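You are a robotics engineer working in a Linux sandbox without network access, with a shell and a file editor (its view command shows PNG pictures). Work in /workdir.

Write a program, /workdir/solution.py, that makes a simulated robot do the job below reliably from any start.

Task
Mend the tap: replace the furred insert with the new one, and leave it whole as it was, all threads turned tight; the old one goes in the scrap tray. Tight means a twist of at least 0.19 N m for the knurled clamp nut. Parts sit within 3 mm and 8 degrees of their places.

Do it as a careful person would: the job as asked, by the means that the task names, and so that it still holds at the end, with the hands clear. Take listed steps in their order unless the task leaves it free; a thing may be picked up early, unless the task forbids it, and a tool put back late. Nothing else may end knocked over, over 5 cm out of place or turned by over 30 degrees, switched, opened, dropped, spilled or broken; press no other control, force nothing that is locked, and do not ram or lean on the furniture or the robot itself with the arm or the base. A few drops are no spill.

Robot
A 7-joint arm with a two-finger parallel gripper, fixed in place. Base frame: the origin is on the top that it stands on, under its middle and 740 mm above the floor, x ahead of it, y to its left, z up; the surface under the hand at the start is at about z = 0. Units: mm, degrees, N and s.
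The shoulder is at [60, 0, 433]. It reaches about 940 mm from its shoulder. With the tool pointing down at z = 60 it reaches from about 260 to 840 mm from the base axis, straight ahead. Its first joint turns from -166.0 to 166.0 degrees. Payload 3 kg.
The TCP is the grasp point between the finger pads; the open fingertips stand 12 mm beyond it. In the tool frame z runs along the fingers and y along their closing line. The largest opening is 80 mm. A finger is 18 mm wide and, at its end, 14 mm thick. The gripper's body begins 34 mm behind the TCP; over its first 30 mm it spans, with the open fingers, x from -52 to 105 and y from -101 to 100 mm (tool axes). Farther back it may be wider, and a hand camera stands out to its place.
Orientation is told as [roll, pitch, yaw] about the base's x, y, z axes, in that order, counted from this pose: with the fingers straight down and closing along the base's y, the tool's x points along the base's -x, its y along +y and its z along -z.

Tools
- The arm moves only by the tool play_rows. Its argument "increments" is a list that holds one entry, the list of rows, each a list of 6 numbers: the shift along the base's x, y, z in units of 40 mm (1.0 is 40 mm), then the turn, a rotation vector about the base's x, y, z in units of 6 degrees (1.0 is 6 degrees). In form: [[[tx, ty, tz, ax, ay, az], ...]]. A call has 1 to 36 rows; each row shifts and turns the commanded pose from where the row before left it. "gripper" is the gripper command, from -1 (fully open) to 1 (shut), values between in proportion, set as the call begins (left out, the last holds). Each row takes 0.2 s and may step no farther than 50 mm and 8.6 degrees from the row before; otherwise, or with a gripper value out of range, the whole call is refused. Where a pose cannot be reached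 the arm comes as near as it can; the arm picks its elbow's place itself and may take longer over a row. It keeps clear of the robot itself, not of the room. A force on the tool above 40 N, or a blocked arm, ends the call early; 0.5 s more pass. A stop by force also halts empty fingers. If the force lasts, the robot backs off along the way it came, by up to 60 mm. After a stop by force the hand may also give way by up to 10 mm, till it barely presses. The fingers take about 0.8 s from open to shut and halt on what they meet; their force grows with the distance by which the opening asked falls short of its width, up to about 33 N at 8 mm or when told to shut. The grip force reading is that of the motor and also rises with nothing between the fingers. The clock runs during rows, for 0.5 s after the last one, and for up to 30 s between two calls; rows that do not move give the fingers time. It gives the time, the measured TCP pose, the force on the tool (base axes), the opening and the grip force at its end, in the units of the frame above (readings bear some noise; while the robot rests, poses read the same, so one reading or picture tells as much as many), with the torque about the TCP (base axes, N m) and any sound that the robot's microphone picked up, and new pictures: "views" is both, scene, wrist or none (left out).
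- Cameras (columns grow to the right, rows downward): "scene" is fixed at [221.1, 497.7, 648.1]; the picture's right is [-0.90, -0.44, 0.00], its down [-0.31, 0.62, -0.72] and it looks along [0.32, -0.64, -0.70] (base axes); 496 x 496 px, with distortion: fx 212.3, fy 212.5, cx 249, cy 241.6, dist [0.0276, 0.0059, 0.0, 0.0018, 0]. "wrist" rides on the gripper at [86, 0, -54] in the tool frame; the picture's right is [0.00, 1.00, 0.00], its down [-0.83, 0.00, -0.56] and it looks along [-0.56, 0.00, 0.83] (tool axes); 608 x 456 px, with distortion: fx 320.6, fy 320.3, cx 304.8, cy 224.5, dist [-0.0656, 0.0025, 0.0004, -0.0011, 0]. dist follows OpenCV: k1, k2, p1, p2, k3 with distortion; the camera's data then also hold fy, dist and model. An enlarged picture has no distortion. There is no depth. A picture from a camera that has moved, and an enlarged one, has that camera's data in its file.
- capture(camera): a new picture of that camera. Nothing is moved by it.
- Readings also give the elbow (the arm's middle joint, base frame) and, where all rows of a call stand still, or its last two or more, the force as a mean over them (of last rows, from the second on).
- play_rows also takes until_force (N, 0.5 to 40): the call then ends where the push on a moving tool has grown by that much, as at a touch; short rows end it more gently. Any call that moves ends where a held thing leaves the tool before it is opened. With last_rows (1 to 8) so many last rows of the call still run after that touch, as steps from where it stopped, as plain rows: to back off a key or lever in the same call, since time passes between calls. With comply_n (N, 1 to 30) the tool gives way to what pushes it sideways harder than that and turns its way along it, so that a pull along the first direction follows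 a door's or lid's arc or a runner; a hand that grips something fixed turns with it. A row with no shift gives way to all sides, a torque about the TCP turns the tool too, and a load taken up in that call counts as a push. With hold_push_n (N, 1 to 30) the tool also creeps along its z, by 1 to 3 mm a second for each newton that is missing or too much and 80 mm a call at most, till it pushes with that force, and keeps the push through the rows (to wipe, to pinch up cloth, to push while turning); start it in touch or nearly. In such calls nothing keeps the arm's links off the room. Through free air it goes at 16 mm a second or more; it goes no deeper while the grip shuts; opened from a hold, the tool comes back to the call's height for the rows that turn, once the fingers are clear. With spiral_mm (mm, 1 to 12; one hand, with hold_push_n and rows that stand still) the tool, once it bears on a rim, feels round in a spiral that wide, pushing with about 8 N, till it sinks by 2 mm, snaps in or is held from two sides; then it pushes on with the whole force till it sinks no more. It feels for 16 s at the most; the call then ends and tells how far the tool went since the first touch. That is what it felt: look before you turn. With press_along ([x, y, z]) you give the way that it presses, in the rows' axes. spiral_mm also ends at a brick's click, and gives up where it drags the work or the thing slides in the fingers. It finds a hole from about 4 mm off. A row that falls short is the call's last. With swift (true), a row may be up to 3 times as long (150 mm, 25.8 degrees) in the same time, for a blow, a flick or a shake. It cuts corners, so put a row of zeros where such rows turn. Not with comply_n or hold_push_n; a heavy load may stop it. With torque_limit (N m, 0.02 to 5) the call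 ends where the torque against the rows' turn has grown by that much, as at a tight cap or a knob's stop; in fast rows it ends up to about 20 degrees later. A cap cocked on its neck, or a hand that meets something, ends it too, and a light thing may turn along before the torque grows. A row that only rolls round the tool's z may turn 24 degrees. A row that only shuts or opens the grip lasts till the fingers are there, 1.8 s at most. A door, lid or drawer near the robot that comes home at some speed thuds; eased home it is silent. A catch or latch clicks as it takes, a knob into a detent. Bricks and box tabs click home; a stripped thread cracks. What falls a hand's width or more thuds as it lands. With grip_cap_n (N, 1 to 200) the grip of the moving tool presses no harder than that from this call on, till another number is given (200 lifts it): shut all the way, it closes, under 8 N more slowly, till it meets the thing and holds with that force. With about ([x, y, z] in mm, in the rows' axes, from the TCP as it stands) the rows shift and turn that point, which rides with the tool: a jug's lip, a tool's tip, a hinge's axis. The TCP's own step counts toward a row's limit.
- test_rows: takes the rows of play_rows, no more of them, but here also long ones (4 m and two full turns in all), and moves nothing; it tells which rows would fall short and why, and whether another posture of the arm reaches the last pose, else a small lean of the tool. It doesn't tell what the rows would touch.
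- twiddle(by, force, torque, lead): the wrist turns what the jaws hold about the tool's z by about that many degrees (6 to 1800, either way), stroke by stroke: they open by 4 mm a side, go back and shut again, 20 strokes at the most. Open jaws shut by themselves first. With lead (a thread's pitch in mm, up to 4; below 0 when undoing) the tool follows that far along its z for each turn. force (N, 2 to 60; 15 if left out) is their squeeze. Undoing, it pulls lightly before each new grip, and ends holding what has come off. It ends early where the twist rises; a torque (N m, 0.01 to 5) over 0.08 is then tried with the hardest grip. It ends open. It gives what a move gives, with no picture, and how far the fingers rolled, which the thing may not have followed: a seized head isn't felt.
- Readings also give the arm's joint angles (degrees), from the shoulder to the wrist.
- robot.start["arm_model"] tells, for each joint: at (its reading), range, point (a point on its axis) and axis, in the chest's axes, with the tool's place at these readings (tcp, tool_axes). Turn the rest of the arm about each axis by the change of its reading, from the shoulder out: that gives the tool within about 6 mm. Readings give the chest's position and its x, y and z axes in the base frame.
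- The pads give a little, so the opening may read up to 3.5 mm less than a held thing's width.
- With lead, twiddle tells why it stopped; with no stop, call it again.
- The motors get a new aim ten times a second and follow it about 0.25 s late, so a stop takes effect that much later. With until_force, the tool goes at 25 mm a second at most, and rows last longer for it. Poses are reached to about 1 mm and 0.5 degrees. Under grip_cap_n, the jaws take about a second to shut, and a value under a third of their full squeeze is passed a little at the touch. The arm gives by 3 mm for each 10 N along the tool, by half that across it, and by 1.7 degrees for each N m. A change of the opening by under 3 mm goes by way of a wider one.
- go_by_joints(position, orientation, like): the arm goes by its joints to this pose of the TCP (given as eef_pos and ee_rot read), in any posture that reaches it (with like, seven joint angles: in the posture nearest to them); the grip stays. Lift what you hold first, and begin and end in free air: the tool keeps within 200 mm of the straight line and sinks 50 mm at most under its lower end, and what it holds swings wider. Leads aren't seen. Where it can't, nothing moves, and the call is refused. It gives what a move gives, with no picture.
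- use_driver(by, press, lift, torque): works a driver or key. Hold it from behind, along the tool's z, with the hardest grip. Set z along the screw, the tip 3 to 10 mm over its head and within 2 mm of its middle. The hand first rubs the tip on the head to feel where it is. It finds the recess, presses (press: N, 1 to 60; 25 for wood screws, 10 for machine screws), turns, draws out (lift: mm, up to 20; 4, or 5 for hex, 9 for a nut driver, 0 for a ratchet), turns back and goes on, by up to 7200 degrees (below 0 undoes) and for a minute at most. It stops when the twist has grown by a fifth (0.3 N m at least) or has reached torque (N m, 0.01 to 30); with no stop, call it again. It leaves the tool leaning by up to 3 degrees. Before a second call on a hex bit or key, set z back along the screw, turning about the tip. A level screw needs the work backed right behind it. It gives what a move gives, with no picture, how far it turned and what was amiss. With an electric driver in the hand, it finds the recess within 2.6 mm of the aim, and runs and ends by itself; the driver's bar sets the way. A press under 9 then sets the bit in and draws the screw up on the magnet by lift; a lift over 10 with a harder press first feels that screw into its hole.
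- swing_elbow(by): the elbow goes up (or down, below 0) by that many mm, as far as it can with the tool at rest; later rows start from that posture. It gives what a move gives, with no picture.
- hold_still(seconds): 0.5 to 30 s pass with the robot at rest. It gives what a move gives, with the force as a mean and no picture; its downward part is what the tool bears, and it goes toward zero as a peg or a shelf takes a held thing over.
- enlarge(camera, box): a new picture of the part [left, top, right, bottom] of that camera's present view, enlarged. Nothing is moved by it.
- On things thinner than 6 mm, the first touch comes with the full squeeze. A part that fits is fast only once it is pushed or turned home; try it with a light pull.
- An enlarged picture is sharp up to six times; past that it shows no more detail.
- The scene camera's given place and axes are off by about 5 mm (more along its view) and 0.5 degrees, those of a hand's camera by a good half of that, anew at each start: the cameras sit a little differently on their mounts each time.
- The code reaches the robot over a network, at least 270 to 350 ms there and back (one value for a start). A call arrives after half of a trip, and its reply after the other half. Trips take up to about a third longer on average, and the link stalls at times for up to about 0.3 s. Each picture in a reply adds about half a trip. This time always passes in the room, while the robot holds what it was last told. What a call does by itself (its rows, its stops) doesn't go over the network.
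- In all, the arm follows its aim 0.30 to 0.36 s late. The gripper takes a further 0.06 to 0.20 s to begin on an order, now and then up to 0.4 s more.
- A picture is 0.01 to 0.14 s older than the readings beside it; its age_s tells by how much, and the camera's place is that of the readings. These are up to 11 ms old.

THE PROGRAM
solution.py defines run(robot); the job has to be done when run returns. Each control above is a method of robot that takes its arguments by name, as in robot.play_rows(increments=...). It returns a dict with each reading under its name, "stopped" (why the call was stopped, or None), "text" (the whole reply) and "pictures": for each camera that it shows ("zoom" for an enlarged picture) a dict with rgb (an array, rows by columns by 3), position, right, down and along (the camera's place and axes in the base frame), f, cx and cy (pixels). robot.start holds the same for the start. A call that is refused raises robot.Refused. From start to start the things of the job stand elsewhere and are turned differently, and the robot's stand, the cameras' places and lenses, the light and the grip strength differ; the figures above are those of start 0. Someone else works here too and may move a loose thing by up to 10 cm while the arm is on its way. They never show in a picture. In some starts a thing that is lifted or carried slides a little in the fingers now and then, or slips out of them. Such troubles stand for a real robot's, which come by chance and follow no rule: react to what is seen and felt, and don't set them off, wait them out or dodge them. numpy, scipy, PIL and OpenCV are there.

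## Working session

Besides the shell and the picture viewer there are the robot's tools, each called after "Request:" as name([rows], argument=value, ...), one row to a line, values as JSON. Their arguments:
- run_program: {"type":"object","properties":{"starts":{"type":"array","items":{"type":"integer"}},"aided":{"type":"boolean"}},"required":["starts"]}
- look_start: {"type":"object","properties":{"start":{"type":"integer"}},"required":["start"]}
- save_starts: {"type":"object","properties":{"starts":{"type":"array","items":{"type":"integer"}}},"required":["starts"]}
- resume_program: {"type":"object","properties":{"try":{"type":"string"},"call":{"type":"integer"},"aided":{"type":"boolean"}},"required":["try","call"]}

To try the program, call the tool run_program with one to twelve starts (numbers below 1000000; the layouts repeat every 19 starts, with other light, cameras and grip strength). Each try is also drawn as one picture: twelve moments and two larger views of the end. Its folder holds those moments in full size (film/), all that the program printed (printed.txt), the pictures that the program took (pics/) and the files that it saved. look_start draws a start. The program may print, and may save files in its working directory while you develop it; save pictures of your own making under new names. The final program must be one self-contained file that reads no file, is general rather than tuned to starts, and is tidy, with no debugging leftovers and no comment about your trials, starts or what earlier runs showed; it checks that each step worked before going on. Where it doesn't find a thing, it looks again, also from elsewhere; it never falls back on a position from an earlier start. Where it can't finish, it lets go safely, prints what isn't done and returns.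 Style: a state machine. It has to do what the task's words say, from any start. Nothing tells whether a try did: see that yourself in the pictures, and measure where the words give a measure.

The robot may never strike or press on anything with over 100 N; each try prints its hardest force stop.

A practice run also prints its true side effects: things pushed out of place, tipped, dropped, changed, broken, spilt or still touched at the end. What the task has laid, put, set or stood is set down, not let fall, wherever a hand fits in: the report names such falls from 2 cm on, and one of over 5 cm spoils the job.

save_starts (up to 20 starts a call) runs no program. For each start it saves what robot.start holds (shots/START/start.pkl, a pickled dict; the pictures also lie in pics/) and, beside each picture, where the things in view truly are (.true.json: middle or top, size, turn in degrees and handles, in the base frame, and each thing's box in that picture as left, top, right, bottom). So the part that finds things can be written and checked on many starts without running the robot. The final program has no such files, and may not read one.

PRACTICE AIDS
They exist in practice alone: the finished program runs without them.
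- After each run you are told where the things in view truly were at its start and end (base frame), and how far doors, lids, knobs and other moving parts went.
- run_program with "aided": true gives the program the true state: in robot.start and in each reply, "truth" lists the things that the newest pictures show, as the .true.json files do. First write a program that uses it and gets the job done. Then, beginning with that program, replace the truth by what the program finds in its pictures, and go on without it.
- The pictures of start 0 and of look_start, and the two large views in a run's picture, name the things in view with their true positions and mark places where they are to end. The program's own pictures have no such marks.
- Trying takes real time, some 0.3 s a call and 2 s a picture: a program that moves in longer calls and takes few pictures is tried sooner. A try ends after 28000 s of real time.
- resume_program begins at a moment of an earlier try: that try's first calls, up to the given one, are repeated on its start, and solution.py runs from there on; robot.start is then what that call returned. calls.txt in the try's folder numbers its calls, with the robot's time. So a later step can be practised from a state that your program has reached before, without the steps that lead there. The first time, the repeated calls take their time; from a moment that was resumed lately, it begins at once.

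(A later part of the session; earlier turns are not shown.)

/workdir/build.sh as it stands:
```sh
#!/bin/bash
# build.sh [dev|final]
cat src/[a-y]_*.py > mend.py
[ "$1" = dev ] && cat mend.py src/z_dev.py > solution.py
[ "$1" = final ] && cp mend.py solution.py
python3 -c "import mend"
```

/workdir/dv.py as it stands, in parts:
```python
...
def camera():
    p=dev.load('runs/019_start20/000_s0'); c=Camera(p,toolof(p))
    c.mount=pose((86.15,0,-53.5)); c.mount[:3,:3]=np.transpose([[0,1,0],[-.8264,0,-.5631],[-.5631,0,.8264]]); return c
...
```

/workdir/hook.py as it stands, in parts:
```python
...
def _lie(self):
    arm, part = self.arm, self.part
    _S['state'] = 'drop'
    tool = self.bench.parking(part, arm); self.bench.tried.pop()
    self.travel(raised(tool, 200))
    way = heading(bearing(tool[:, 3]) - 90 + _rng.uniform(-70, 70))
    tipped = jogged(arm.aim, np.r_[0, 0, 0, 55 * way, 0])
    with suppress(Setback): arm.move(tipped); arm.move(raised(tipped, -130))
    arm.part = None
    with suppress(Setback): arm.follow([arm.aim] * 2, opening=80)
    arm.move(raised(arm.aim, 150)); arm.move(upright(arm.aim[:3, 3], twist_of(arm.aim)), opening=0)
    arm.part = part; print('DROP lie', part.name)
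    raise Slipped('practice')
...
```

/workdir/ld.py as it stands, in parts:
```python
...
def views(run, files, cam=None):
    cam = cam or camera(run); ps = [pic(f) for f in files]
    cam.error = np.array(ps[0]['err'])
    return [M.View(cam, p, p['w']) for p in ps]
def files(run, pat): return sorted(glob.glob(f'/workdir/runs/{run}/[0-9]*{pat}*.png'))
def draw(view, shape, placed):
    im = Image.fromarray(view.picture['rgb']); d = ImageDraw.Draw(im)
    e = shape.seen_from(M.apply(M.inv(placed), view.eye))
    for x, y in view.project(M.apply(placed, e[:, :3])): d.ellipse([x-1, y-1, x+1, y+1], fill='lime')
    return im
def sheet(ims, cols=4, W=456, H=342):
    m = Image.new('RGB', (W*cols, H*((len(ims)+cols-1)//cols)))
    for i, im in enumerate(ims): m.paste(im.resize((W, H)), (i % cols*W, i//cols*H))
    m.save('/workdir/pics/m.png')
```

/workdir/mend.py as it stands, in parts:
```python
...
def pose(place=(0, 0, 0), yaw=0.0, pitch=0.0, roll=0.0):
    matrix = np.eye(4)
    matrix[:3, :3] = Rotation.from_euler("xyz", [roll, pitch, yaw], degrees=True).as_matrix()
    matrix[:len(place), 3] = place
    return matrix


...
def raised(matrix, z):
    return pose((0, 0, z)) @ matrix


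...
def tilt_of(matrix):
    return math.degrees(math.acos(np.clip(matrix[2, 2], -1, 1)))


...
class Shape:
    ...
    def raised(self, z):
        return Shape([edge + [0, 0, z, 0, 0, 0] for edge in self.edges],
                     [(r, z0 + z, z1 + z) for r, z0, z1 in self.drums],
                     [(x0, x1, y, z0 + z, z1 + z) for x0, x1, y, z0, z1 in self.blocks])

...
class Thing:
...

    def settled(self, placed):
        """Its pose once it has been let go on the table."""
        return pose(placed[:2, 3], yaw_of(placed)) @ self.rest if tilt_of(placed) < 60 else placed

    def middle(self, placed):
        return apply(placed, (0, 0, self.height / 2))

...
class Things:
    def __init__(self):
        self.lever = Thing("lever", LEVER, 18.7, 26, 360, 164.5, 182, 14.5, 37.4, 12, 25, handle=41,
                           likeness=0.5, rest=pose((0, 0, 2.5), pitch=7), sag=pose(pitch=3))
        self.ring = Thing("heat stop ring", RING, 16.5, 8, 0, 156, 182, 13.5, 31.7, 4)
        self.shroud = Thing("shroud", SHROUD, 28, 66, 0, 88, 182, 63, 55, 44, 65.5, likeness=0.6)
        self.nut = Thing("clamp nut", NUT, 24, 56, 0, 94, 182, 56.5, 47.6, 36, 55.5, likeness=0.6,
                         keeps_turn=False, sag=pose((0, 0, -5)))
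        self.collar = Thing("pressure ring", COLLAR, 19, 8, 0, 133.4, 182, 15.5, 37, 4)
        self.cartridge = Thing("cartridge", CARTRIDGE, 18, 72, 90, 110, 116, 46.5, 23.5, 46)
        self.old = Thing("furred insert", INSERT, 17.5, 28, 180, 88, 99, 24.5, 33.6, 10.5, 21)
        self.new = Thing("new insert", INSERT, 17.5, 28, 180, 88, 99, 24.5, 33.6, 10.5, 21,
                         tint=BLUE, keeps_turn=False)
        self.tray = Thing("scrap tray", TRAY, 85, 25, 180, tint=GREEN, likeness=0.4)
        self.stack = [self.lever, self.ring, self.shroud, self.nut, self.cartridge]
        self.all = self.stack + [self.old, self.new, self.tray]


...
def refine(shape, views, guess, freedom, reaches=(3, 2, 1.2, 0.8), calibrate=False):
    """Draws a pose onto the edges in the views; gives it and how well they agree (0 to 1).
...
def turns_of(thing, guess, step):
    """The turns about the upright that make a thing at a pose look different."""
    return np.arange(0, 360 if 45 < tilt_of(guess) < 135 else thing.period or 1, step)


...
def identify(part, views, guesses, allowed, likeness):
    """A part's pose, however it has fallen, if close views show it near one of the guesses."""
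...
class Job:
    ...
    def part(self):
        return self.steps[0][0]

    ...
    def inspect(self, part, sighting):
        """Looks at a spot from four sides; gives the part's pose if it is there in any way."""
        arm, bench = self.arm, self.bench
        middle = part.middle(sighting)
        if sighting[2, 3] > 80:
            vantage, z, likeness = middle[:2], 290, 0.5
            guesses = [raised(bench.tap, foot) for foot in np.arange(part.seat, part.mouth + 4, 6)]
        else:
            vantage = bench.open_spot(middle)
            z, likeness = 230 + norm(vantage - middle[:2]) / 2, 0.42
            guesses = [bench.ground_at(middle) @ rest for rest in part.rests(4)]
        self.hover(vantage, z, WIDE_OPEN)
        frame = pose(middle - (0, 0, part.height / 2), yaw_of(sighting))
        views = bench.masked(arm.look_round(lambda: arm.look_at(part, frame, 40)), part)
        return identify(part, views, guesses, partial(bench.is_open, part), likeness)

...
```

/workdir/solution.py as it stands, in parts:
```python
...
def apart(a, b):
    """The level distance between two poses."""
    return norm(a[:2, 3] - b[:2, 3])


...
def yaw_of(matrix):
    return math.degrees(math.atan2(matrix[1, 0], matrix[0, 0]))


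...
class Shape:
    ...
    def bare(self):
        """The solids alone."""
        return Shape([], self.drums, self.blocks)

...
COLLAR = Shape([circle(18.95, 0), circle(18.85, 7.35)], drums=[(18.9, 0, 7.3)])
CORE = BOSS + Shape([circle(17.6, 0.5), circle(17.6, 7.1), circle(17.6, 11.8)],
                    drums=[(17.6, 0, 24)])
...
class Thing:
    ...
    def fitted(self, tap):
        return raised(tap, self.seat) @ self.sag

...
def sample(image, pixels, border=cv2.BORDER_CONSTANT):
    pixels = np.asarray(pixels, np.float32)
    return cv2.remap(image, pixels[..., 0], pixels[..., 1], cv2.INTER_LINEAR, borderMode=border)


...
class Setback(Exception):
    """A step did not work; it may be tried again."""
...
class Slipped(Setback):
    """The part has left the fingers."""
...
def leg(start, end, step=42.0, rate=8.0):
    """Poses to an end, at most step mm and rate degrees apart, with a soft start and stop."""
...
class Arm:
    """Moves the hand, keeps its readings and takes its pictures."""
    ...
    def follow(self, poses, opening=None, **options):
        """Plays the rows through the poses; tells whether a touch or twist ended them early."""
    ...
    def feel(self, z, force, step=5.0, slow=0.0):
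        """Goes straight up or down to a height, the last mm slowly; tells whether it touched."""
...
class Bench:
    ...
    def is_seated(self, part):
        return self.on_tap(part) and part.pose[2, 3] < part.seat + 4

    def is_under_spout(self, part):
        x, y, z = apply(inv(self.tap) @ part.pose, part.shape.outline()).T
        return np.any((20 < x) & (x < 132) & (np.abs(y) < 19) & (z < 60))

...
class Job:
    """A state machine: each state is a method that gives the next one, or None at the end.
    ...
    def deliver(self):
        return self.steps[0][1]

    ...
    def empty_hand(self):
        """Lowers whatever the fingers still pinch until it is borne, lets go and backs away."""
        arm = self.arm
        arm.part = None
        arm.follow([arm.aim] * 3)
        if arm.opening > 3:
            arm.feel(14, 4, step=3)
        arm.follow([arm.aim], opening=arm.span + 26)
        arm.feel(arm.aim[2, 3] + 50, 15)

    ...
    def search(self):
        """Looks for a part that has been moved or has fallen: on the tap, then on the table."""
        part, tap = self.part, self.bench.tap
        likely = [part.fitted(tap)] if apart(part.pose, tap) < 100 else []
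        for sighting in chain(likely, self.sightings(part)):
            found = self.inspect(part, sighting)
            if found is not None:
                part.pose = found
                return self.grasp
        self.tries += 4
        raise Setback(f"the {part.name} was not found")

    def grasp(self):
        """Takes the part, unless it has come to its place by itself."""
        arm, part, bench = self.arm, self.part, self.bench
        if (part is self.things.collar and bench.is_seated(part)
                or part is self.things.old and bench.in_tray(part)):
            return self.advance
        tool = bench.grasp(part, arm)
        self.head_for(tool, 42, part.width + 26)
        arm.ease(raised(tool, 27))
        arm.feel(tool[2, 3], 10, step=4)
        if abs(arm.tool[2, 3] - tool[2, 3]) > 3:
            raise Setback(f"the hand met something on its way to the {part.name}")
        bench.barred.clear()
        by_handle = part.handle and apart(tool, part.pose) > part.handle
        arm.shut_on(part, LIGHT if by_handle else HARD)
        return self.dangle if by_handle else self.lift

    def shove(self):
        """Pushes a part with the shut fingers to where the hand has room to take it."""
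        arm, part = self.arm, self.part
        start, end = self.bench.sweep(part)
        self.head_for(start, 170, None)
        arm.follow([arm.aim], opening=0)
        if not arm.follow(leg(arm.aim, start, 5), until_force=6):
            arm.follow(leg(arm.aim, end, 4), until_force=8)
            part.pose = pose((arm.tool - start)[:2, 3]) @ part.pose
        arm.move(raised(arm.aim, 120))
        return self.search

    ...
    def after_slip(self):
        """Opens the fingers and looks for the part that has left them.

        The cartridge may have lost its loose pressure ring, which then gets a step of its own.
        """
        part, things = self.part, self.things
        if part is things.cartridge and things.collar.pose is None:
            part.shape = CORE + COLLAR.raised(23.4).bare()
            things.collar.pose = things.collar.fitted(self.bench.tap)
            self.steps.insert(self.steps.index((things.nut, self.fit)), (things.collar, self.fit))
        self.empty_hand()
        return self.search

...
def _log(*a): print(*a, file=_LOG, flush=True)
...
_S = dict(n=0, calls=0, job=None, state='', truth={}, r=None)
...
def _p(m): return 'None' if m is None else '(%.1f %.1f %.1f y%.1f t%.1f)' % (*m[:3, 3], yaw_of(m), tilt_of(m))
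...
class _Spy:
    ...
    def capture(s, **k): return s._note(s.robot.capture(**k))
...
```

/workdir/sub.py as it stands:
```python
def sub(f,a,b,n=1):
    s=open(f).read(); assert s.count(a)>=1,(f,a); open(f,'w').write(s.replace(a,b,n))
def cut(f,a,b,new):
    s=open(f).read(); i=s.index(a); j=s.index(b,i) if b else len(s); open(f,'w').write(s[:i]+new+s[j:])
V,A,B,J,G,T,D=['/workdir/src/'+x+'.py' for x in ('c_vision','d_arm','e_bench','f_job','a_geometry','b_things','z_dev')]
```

```bash
cd /workdir && sed -n '1,/^def refine/p' src/c_vision.py; cat ld.py
```

```text
# ---------------------------------------------------------------- vision

# The side views of a finger's tip and of its root: out from the pad, and along the tool.
FINGER_PROFILES = [[(-1, 13), (16, 13), (16, -8), (-1, -8)],
                   [(3, -4), (16, -2), (30, -22), (30, -45), (13, -45), (10, -24)]]
MOUNT_PLAY = np.array([2.8, 2.8, 4.5, 0.3, 0.3, 0.3])   # how far the camera may sit off


class Camera:
    """The hand camera: where it rides on the tool, the error in that, and its colour cast."""

    def __init__(self, picture, tool):
        self.mount = inv(tool) @ self.stated(picture)
        self.lens = picture
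        self.table_colour = np.zeros(3)
        self.doubt(np.zeros(6))

    def doubt(self, error):
        """Takes an error as a first guess, of which nothing is known for sure."""
        self.error = error
        self.knowledge = np.diag(MOUNT_PLAY ** -2)

    @staticmethod
    def stated(picture):
        matrix = pose(picture["position"])
        matrix[:3, :3] = np.transpose([picture["right"], picture["down"], picture["along"]])
        return matrix


def to_pixels(picture, points):
    """Projects points that are given in the camera's own axes."""
    depth = np.maximum(points[..., 2], 1e-3)
    x, y = (np.clip(points[..., i] / depth, -2, 2) for i in (0, 1))
    k1, k2, p1, p2, k3 = picture.get("dist", np.zeros(5))
    r = x * x + y * y
    gain = 1 + r * (k1 + r * (k2 + r * k3))
    x, y = (x * gain + 2 * p1 * x * y + p2 * (r + 2 * x * x),
            y * gain + 2 * p2 * x * y + p1 * (r + 2 * y * y))
    return np.stack([picture["cx"] + picture["f"] * x,
                     picture["cy"] + picture.get("fy", picture["f"]) * y], -1)


def sample(image, pixels, border=cv2.BORDER_CONSTANT):
    pixels = np.asarray(pixels, np.float32)
    return cv2.remap(image, pixels[..., 0], pixels[..., 1], cv2.INTER_LINEAR, borderMode=border)


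def slopes(image):
    return [cv2.Scharr(image, cv2.CV_32F, dx, 1 - dx, scale=1 / 32) for dx in (1, 0)]


class View:
    """One picture of the hand camera, with the fingers masked out."""

    def __init__(self, camera, picture, opening):
        self.camera, self.picture = camera, picture
        self.stated = camera.stated(picture)
        self.tool = self.stated @ inv(camera.mount)
        self.rgb = cv2.GaussianBlur(np.asarray(picture["rgb"], np.float32) / 255, (0, 0), 1.0)
        self.lab = cv2.cvtColor(self.rgb, cv2.COLOR_RGB2Lab)
        self.slopes = slopes(self.lab)
        self.usable = np.zeros(self.rgb.shape[:2], np.uint8)
        self.usable[3:-3, 3:-3] = 1
        for side in (-1, 1):
            for profile in FINGER_PROFILES:
                corners = [(x, side * (opening / 2 + y), z) for y, z in profile for x in (-11, 11)]
                outline = self.project(apply(self.tool, corners)).round().astype(np.int32)
                cv2.fillConvexPoly(self.usable, cv2.convexHull(outline), 0)

    @property
    def frame(self):
        return self.stated @ nudge(self.camera.error)

    @property
    def eye(self):
        return self.frame[:3, 3]

    def project(self, points):
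        return to_pixels(self.picture, apply(inv(self.frame), points))

    def shows(self, pixels):
        return sample(self.usable, pixels) > 0

    def ignore(self, shape, placed):
        """Masks out the edges of a thing whose pose is known."""
        points = apply(placed, shape.seen_from(apply(inv(placed), self.eye))[:, :3])
        radii = 3 * self.picture["f"] / norm(points - self.eye, axis=1)
        for (x, y), radius in zip(self.project(points), radii):
            cv2.circle(self.usable, (round(x), round(y)), math.ceil(radius), 0, -1)

    def colours(self, points):
        """The logarithms of red, green and blue at a grid of points, and which of them show."""
        pixels = self.project(points)
        return np.log(sample(self.rgb, pixels) + 0.016), self.shows(pixels)

    def edge_field(self, points):
        """Edges on a level grid of points: strength and doubled direction as a complex number."""
        pixels = self.project(points)
        gx, gy = slopes(sample(self.lab, pixels, cv2.BORDER_REPLICATE))
        field = (gx * gx - gy * gy + 2j * gx * gy).sum(-1)
        size = np.sqrt(np.abs(field))
        shown = ndimage.binary_erosion(self.shows(pixels))
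        return field / (size + 1e-6) / (size + 2.0) * shown

    def match(self, shape, placed, reach):
        """Pairs a shape's edge points with the picture's edges within reach (mm) of them.

        Gives the points, their pixels, the edge's normal there, a weight, and the pixels to a mm.
        """
        edges = shape.seen_from(apply(inv(placed), self.eye))
        points = apply(placed, edges[:, :3])
        pixels = self.project(points)
        keep = self.shows(pixels[None])[0] if len(edges) else np.zeros(0, bool)
        if keep.sum() < 3:
            return None
        edges, points, pixels = edges[keep], points[keep], pixels[keep]
        along = self.project(apply(placed, edges[:, :3] + 0.1 * edges[:, 3:])) - pixels
        along /= norm(along, axis=1, keepdims=True) + 1e-9
        across = along[:, ::-1] * [1, -1]
        scale = self.picture["f"] / norm(points - self.eye, axis=1)
        width = max(reach * np.median(scale), 2.0)
        steps = np.arange(-math.ceil(width) - 1, math.ceil(width) + 1.5)
        probes = pixels[:, None] + steps[:, None] * across[:, None]
        gx, gy = (sample(g, probes) for g in self.slopes)
        rise, drift = (norm(gx * d[:, None, :1] + gy * d[:, None, 1:], axis=2)
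                       for d in (across, along))
        strength = np.maximum(rise - 2 * drift - 0.15, 0) * self.shows(probes)
        strength = strength / (strength + 1.0)
        before, middle, after = rise[:, :-2], rise[:, 1:-1], rise[:, 2:]
        merit = strength[:, 1:-1] * (middle >= before) * (middle > after)
        index = np.arange(len(edges)), (merit * np.exp(-(steps[1:-1] / width) ** 2)).argmax(1)
        bend = np.minimum(before + after - 2 * middle, -1e-6)[index]
        offset = steps[1:-1][index[1]] + np.clip((before - after)[index] / (2 * bend), -1, 1)
        return edges[:, :3], pixels + offset[:, None] * across, across, merit[index], scale


def search(shape, views, guess, half, cell, turns=(0,), count=1):
    """Tries a shape at every place of a square round a guess; gives the best poses."""
    eye = np.mean([view.eye for view in views], 0)
    edges = shape.seen_from(apply(inv(guess), eye if half < 200 else guess[:3, 3] + [0, 0, 2e3]))
    edges = edges[np.abs(edges[:, 3:] @ guess[2, :3]) < 0.8]
    edges = edges[::max(1, len(edges) // 160)]
    arms, tangents = edges[:, :3] @ guess[:3, :3].T, edges[:, 3:] @ guess[:3, :3].T
    size = 2 * int(half / cell) + 1
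    rim = int(norm(arms[:, :2], axis=1).max() / cell) + 2
    axis = (np.arange(size + 2 * rim) - size // 2 - rim) * cell
    gx, gy = np.meshgrid(axis, axis)
    levels = np.round(arms[:, 2] / cell).astype(int)
    fields = {}
    for level in set(levels):
        grid = np.dstack([gx, gy, 0 * gx + arms[levels == level, 2].mean()]) + guess[:3, 3]
        field = sum(view.edge_field(grid) for view in views)
        fields[level] = [cv2.GaussianBlur(part.astype(np.float32), (0, 0), 0.7)
                         for part in (field.real, field.imag)]
    best, best_turn = np.full((size, size), -np.inf), np.zeros((size, size))
    for turn in turns:
        spin = np.exp(1j * math.radians(turn))
        spots = (arms[:, 0] + 1j * arms[:, 1]) * spin / cell + rim * (1 + 1j)
        facings = -((tangents[:, 0] + 1j * tangents[:, 1]) * spin) ** 2
        score = np.zeros((size, size), np.float32)
        for spot, facing, level in zip(spots, facings, levels):
            i, j = round(spot.imag), round(spot.real)
            for part, share in zip(fields[level], (facing.real, facing.imag)):
                score += np.float32(share) * part[i:i + size, j:j + size]
        best_turn[score > best] = turn
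        best = np.maximum(best, score)
    peaks = np.argwhere(best == ndimage.maximum_filter(best, 7))
    found = []
    for i, j in sorted(peaks, key=lambda peak: -best[tuple(peak)])[:count]:
        placed = pose(yaw=best_turn[i, j]) @ guess
        placed[:3, 3] = guess[:3, 3] + [axis[j + rim], axis[i + rim], 0]
        found.append(placed)
    return found


def refine(shape, views, guess, freedom, reaches=(3, 2, 1.2, 0.8), calibrate=False):
import json, glob, pickle, numpy as np, cv2
from PIL import Image, ImageDraw
import mend as M
np.set_printoptions(precision=2, suppress=True, linewidth=170)
def pic(f):
    d = json.load(open(f[:-4] + '.json')); d['rgb'] = np.array(Image.open(f).convert('RGB')); return d
def camera(run):
    d = pic(sorted(glob.glob(f'/workdir/runs/{run}/000_*.png'))[0]); r = d['rot']
    return M.Camera(d, M.pose(d['eef'], r[2], r[1], r[0]) @ M.DOWN)
def views(run, files, cam=None):
    cam = cam or camera(run); ps = [pic(f) for f in files]
    cam.error = np.array(ps[0]['err'])
    return [M.View(cam, p, p['w']) for p in ps]
def files(run, pat): return sorted(glob.glob(f'/workdir/runs/{run}/[0-9]*{pat}*.png'))
def draw(view, shape, placed):
    im = Image.fromarray(view.picture['rgb']); d = ImageDraw.Draw(im)
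    e = shape.seen_from(M.apply(M.inv(placed), view.eye))
    for x, y in view.project(M.apply(placed, e[:, :3])): d.ellipse([x-1, y-1, x+1, y+1], fill='lime')
    return im
def sheet(ims, cols=4, W=456, H=342):
    m = Image.new('RGB', (W*cols, H*((len(ims)+cols-1)//cols)))
    for i, im in enumerate(ims): m.paste(im.resize((W, H)), (i % cols*W, i//cols*H))
    m.save('/workdir/pics/m.png')
```

```bash
cd /workdir && python3 - <<'E'
from sub import *
sub(T,'''    def settled(self, placed):''','''    def perches(self):
        """The ways in which it may come to hang on the tap; a long sleeve may do so aslant."""
        feet = np.arange(self.seat, self.mouth + 4, 6)
        slants = product(feet[1:-4:2], (13, 27)) if self.crown > 40 else ()
        return [pose((0, 0, foot), pitch=tilt) for foot, tilt in chain(zip(feet, 0 * feet), slants)]

    def settled(self, placed):''')
sub(J,"guesses = [raised(bench.tap, foot) for foot in np.arange(part.seat, part.mouth + 4, 6)]","guesses = [bench.tap @ perch for perch in part.perches()]")
sub(V,"360 if 45 < tilt_of(guess) < 135","360 if 10 < tilt_of(guess) < 135")
sub(T,"156, 182, 13.5, 31.7","156, 182, 14.6, 31.7")
E
./build.sh dev; cat > /tmp/t.py <<'E'
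from ld import *
import time
run='053_start103'; vs=views(run, files(run,'search_nutz')[:4])
T=M.Things(); tap=M.pose((278.1,620.1,0),-90.1)
t=time.time(); f=M.identify(T.nut,vs,[tap@p for p in T.nut.perches()],lambda p:True,0.5); print(time.time()-t)
print(f, M.tilt_of(f), T.nut.middle(f), M.refine(M.NUT,vs,f,[.1,.1,.1,0,0,0])[1])
ims=[draw(v,M.NUT,f) for v in vs]
for run,pat,p,xy in (('053_start109','search_shroudz',T.shroud,(480.2,177.8,0)),('033_start79','search_shroudz',T.shroud,(355.1,324,45))):
    vs=views(run, files(run,pat)[:4]); tap=M.pose((*xy[:2],0),xy[2])
    t=time.time(); f=M.identify(p,vs,[tap@q for q in p.perches()],lambda p:True,0.5); print(time.time()-t, f[:3,3], M.tilt_of(f))
    ims+=[draw(v,p.shape,f) for v in vs[:2]]
sheet(ims)
E
OMP_NUM_THREADS=1 python3 - < /tmp/t.py
```

```text
3.514961004257202
[[ -0.92  -0.12  -0.36 277.06]
 [  0.05  -0.98   0.21 620.67]
 [ -0.38   0.17   0.91  97.11]
 [  0.     0.     0.     1.  ]] 24.786798790022107 [266.84 626.44 122.54] 0.6934865900383141
3.3955161571502686 [481.1  177.85  88.  ] 8.537736462515939e-07
1.766993522644043 [355.63 323.38  88.95] 0.0
```

View /workdir/pics/m.png

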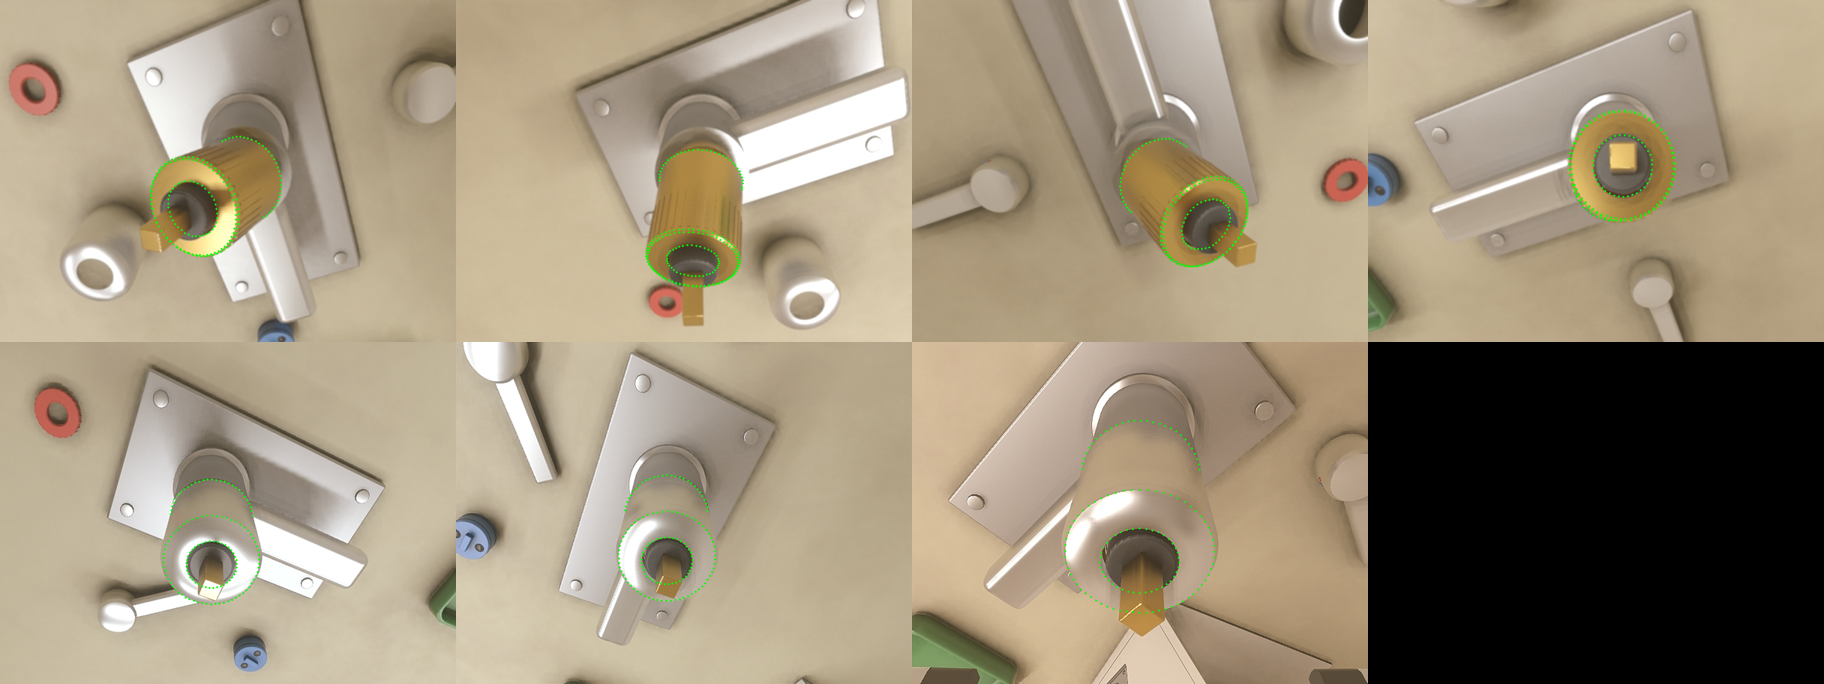

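```bash
cd /workdir && python3 - <<'E'
from sub import *
sub(J,'''        arm, part = self.arm, self.part
        rise = max(25, (part.mouth + 10 - part.pose[2, 3]) * self.bench.on_tap(part))
        if arm.feel(arm.aim[2, 3] + rise, 15):
            self.nut_is_on |= part is self.things.nut and self.bench.on_tap(part)
            raise Setback(f"the {part.name} is caught")
        if part.handle and self.bench.is_under_spout(part):''','''        arm, part, bench = self.arm, self.part, self.bench
        on_tap = bench.on_tap(part)
        if on_tap and tilt_of(part.pose) > 8:
            righted = pose((*bench.tap[:2, 3], part.pose[2, 3]), yaw_of(part.pose))
            arm.follow(leg(arm.aim, righted @ inv(arm.held), 3, 3), until_force=15)
        if arm.feel(arm.aim[2, 3] + max(25, (part.mouth + 10 - part.pose[2, 3]) * on_tap), 15):
            self.nut_is_on |= part is self.things.nut and on_tap
            raise Setback(f"the {part.name} is caught")
        if part.handle and bench.is_under_spout(part):''')
sub(J,'''        """Opens the fingers and looks for the part that has left them.

        The cartridge may have lost its loose pressure ring, which then gets a step of its own.
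        """
        part, things = self.part, self.things
        if part is things.cartridge and things.collar.pose is None:
            part.shape = CORE + COLLAR.raised(23.4).bare()
            things.collar.pose = things.collar.fitted(self.bench.tap)
            self.steps.insert(self.steps.index((things.nut, self.fit)), (things.collar, self.fit))
        self.empty_hand()''','''        self.empty_hand()''')
sub(J,'''        """Looks for a part that has been moved or has fallen: on the tap, then on the table."""
        part, tap = self.part, self.bench.tap
''','''        """Looks for a part that has been moved or has fallen: on the tap, then on the table.

        The cartridge may have lost its loose pressure ring, which then gets a step of its own.
        """
        part, things, tap = self.part, self.things, self.bench.tap
        if part is things.cartridge and things.collar.pose is None:
            part.shape = CORE + COLLAR.raised(23.4).bare()
            things.collar.pose = things.collar.fitted(tap)
            self.steps.insert(self.steps.index((things.nut, self.fit)), (things.collar, self.fit))
''')
sub(J,'''        arm.follow([arm.aim] * 3)
        if arm.opening > 3:''','''        with suppress(Setback):
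            arm.follow([arm.aim] * 3)
        if arm.opening > 3:''')
sub(B,"return self.on_tap(part) and part.pose[2, 3] < part.seat + 4","return self.on_tap(part) and part.pose[2, 3] < part.seat + 4 and tilt_of(part.pose) <= 8")
E
./build.sh dev; grep -E "^   tap|check (lever|heat|shroud)" -A3 runs/053_start103/log.txt | grep -E "tap \(|locate" | cut -c1-200
cat >> solution.py <<'E'

def run(robot):
    pic = robot.capture(camera='wrist')['pictures']
    robot.start['pictures'] = pic
    job = _S['job'] = Job(_Spy(robot))
    T, b = job.things, job.bench
    b.tap = pose((278.1, 620.1, 0), -90.1)
    for p in T.stack + [T.old]: p.pose = p.fitted(b.tap)
    T.tray.pose = pose((307.7, 309.9, 0), 89.8); T.new.pose = pose((244.8, 433.2, 0), 135)
    T.lever.pose = pose((404, 610, 0), 1) @ T.lever.rest; T.ring.pose = pose((149, 699.5, 0)); T.shroud.pose = pose((147, 580, 0))
    job.arm.camera.error = np.array([1.71, -0.74, -0.67, 0.08, -0.24, -0.1])
    axis = np.arange(-b.HALF, b.HALF + 1, b.CELL)
    b.grid = np.dstack(np.meshgrid(axis, axis, 0)) + b.tap[:3, 3]; b.room = np.maximum(0, 300 - norm(b.grid - b.tap[:3, 3], axis=2))
    job.steps = job.steps[3:5]; job.arm.span = 47.6
    job.unfold = job.after_slip
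    try: job.run()
    except Exception: _log(_tb.format_exc()); print(_tb.format_exc()[-600:])
    print('end', _S['r']['time'], 'calls', _S['calls'], 'left', len(job.steps))
E
sed -n '217,222p' runs/053_start103/calls.txt | cut -c1-150
```

```text
   tap (278.5 619.7 0.0 y-90.1 t0.0) tray (307.7 309.9 0.0 y89.8 t0.0) new (244.8 433.2 0.0 y135.1 t0.0) cam [ 2.03  0.15 -0.55  0.13 -0.22 -0.09]  cpu 4.3
    locate lever guess (403.0 610.2 2.5 y1.0 t7.0) -> (403.6 609.8 2.5 y0.7 t7.0) [0.63, 0.63] 
    locate heat stop ring guess (149.1 700.2 0.0 y-22.0 t0.0) -> (148.9 699.5 0.0 y-22.0 t0.0) [0.9, 0.9] 
    locate shroud guess (147.6 580.0 0.0 y-158.9 t0.0) -> (147.7 580.4 0.0 y-158.9 t0.0) [0.95, 0.14, 0.95] 
   tap (278.1 620.1 0.0 y-90.1 t0.0) tray (307.7 309.9 0.0 y89.8 t0.0) new (244.8 433.2 0.0 y135.1 t0.0) cam [ 1.71 -0.74 -0.67  0.08 -0.24 -0.1 ]  cpu 0.2
217 458.2 s play_rows
218 460.7 s play_rows
219 464.5 s play_rows
220 466.1 s play_rows
221 468.0 s play_rows
222 471.3 s play_rows
```

Request:
resume_program(try="053_start103", call=219, aided=true)

```text
start 103: the program ran to its end; ended at 556 s after 42 calls; force stops 0; side effects: none; picture: runs/054_start103/film.png
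truly, at the start (base frame, mm): new insert middle [244.0, 434.0, 14.0], turned 134.0 degrees; tap shroud middle [278.0, 620.0, 121.0], turned -90.0 degrees; heat stop ring middle [278.0, 620.0, 160.0], turned -90.0 degrees; tap lever middle [278.0, 583.0, 176.0], turned -90.0 degrees; scrap tray top [308.0, 310.0, 4.0], turned -90.0 degrees; scrap tray middle [308.0, 310.0, 13.0], turned -90.0 degrees
truly, at the end (base frame, mm): new insert middle [244.0, 434.0, 14.0], turned 134.0 degrees; tap cartridge middle [58.0, 685.0, 36.0], turned -27.0 degrees; pressure ring middle [58.0, 684.0, 28.0], turned -24.0 degrees; tap shroud middle [147.0, 580.0, 33.0], turned -159.0 degrees; heat stop ring middle [149.0, 700.0, 4.0], turned -82.0 degrees; tap lever middle [441.0, 611.0, 11.0], turned 1.0 degrees; knurled clamp nut middle [433.0, 474.0, 28.0], turned 28.0 degrees; furred insert middle [278.0, 620.0, 102.0], turned -90.0 degrees; scrap tray top [308.0, 310.0, 4.0], turned -90.0 degrees
end 556.1 calls 41 left 0
```

```bash
cd /workdir && awk '/identify/{f=1} f' runs/054_start103/log.txt | head -30 | cut -c1-220
cat > hook4.py <<'E'

# practice: lets a part go at a chance moment after it is taken, as a slip would
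import random
_rng = random.Random(0); _H = dict(plan={}, rows=None)
_follow = Arm.follow
def _f(self, poses, opening=None, **options):
    job = _S['job']
    key = (job.part.name, job.deliver.__name__) if job.steps else None
    if self.part and key in _H['plan'] and _S['state'] in ('lift', 'park', 'fit', 'scrap') and 'hold_push_n' not in options:
        left = _H['plan'][key]
        if left >= len(poses): _H['plan'][key] -= len(poses)
        else:
            del _H['plan'][key]
            if left: _follow(self, poses[:left], opening, **options)
            part, self.part = self.part, None
            print('DROP', key, _S['state'], _p(part.pose), 'off %.0f' % apart(part.pose, job.bench.tap))
            with suppress(Setback): _follow(self, [self.aim] + poses[left:left + 2], opening=self.opening + 6)
            with suppress(Setback): _follow(self, [self.aim], opening=0)
            self.part = part
            if self.opening < self.span - 6: raise Slipped('practice')
            print('  caught again')
            poses = poses[left + 2:] or poses[-1:]
    return _follow(self, poses, opening, **options)
Arm.follow = _f
_adv = Job.advance
def _a(self):
    _H['plan'].pop((self.part.name, self.deliver.__name__), None)
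    if not _H['plan'] and _SHORT and self.part is not self.things.nut: print('ALL RECOVERED'); return self.finish
    return _adv(self)
Job.advance = _a
_run = run
_SHORT = False
def run(robot):
    _rng.seed(int(robot.start['pictures']['wrist']['rgb'].sum()))
    keys = [(n, 'park') for n in ('lever', 'heat stop ring', 'shroud', 'clamp nut', 'cartridge')] + [('furred insert', 'scrap')] + [(n, 'fit') for n in ('new insert', 'cartridge', 'clamp nut', 'shroud', 'heat stop ring', 'lever')]
    _H['plan'] = {k: _rng.randrange(3, 52 if k[1] == 'fit' else 36) for k in _rng.sample(keys, 4)}
    print(_H['plan'])
    _run(robot)
E
./build.sh dev; cat hook4.py >> solution.py
```

```text
    identify clamp nut guess (278.1 620.1 94.0 y-90.1 t0.0) -> (277.2 620.7 97.3 y150.6 t24.9) [0.67, 0.54, 0.3, 0.3, 0.3, 0.3] TRUE [267.0, 626.0, 123.0] y36.0 t25
== grasp clamp nut tries 0
    grasp pose (256.5 632.4 148.5 y118.1 t24.9) twist 45 room -2
14  n25 {'gripper': -0.84} t 495.6 p [256.3, 633.2, 190.1] e [-0.2  0.8 -0.4] r [-12.9, 21.7, 118.2] F [0.0, 0.7, 0.1] Mz -0.01 w 73.9 f 0.0 j 77 42 1 92 -30 57 -24  
15  n5  t 497.7 p [256.9, 632.0, 174.2] e [ 0.4 -0.4 -1.3] r [-12.9, 21.7, 118.2] F [0.0, 0.7, -0.1] Mz -0.01 w 73.9 f 0.1 j 77 44 1 92 -30 56 -23  
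16  n8 {'until_f': 10} t 500.4 p [256.8, 632.0, 149.1] e [ 0.2 -0.3  0.6] r [-12.9, 21.7, 118.3] F [-0.7, -0.1, 0.0] Mz -0.02 w 73.9 f 0.1 j 77 47 1 91 -31 54 -22  
17  n1 {'grip_ca': 200, 'gripper': 1.0} t 502.7 p [256.7, 631.9, 149.1] e [ 0.1 -0.4  0.6] r [-12.9, 21.7, 118.3] F [-0.2, -0.3, -0.5] Mz 0.02 w 47.6 f 37.4 j 77 47 1 91 -31 54 -22  
== lift clamp nut tries 0
18  n10 {'until_f': 15} t 505.8 p [278.2, 619.3, 154.5] e [-0.4 -0.3  0.4] r [-0.2, 0.3, 120.8] F [0.3, 0.1, -1.8] Mz 0.0 w 47.6 f 36.6 j 58 42 14 101 -15 38 -41  
19  n20 {'until_f': 15} t 510.8 p [278.6, 619.0, 249.0] e [ 0.  -0.6  0.5] r [-0.2, 0.3, 120.8] F [0.1, 0.4, -2.0] Mz -0.01 w 47.6 f 37.3 j 56 32 17 102 -13 47 -42  
== park clamp nut tries 0
21  n16  t 515.5 p [433.5, 473.9, 126.9] e [ 0.1 -0.6  0. ] r [-0.1, 0.4, 111.9] F [0.3, -0.1, -2.2] Mz 0.03 w 47.4 f 36.4 j 44 38 8 113 -10 29 -53  
22  n24 {'until_f': 4} t 520.7 p [433.3, 473.2, 56.6] e [-0.1 -1.3  9.7] r [0.0, 0.4, 111.9] F [0.7, 0.0, -1.4] Mz -0.01 w 47.4 f 36.4 j 45 48 6 109 -12 24 -52 STOP stopped in row 22: the force on the tool changed b 
23  n1 {'gripper': -0.79} t 522.4 p [433.5, 473.3, 56.9] e [ 0.1 -1.2  0.3] r [0.0, 0.4, 111.9] F [-0.4, 0.2, 0.0] Mz -0.03 w 71.4 f 0.2 j 45 48 6 109 -12 24 -52  
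== check clamp nut tries 0
24  n3  t 524.0 p [433.9, 473.1, 121.0] e [ 0.5 -1.4 -0.6] r [0.0, 0.4, 111.9] F [0.0, 0.1, -0.9] Mz 0.04 w 71.4 f 0.1 j 43 39 8 113 -12 29 -52  
25    pic 004_check_nutz
    locate clamp nut guess (433.1 473.7 0.0 y141.7 t0.0) -> (433.7 473.3 0.0 y141.7 t0.0) [0.93, 0.13, 0.93] TRUE [433.0, 474.0, 28.0] y28.0 t0
== look cartridge tries 0
    grasp pose (278.1 620.1 156.5 y119.9 t0.0) twist 49 room 29
27  n12 {'gripper': -1.0} t 528.5 p [278.8, 619.6, 220.8] e [ 0.7 -0.5 -0.7] r [0.0, 0.1, 119.5] F [0.1, -0.4, 0.2] Mz 0.0 w 80.0 f 0.0 j 57 35 15 102 -12 44 -42  
28    pic 005_look_cartridgez
    locate cartridge guess (278.1 620.1 110.0 y-90.1 t0.0) -> (277.8 619.6 110.0 y-90.1 t0.0) [0.89, 0.38, 0.89] TRUE [278.0, 620.0, 146.0] y-90.0 t0
== grasp cartridge tries 0
    grasp pose (277.8 619.6 156.5 y119.9 t0.0) twist 49 room 29
30  n4 {'gripper': -0.24} t 531.8 p [277.0, 619.3, 198.1] e [-0.8 -0.3 -0.4] r [0.0, 0.1, 120.1] F [1.6, 0.1, 0.4] Mz 0.0 w 50.3 f 0.0 j 58 37 14 102 -13 42 -41  
31  n5  t 533.8 p [277.7, 619.6, 182.9] e [-0.1 -0.  -0.6] r [0.0, 0.0, 120.0] F [-0.1, -0.2, 0.6] Mz 0.03 w 50.3 f 0.0 j 58 39 14 102 -14 41 -41  
32  n8 {'until_f': 10} t 536.4 p [278.2, 619.8, 157.9] e [0.5 0.2 1.4] r [0.0, 0.1, 120.1] F [0.9, 0.2, 0.5] Mz 0.01 w 50.3 f 0.0 j 58 42 13 101 -14 39 -40  
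33  n1 {'grip_ca': 200, 'gripper': 1.0} t 538.8 p [278.1, 619.7, 157.8] e [0.4 0.1 1.3] r [0.0, 0.0, 120.1] F [-0.4, -0.2, -0.1] Mz 0.01 w 24.1 f 36.6 j 58 42 13 101 -14 39 -40  
== lift cartridge tries 0
```

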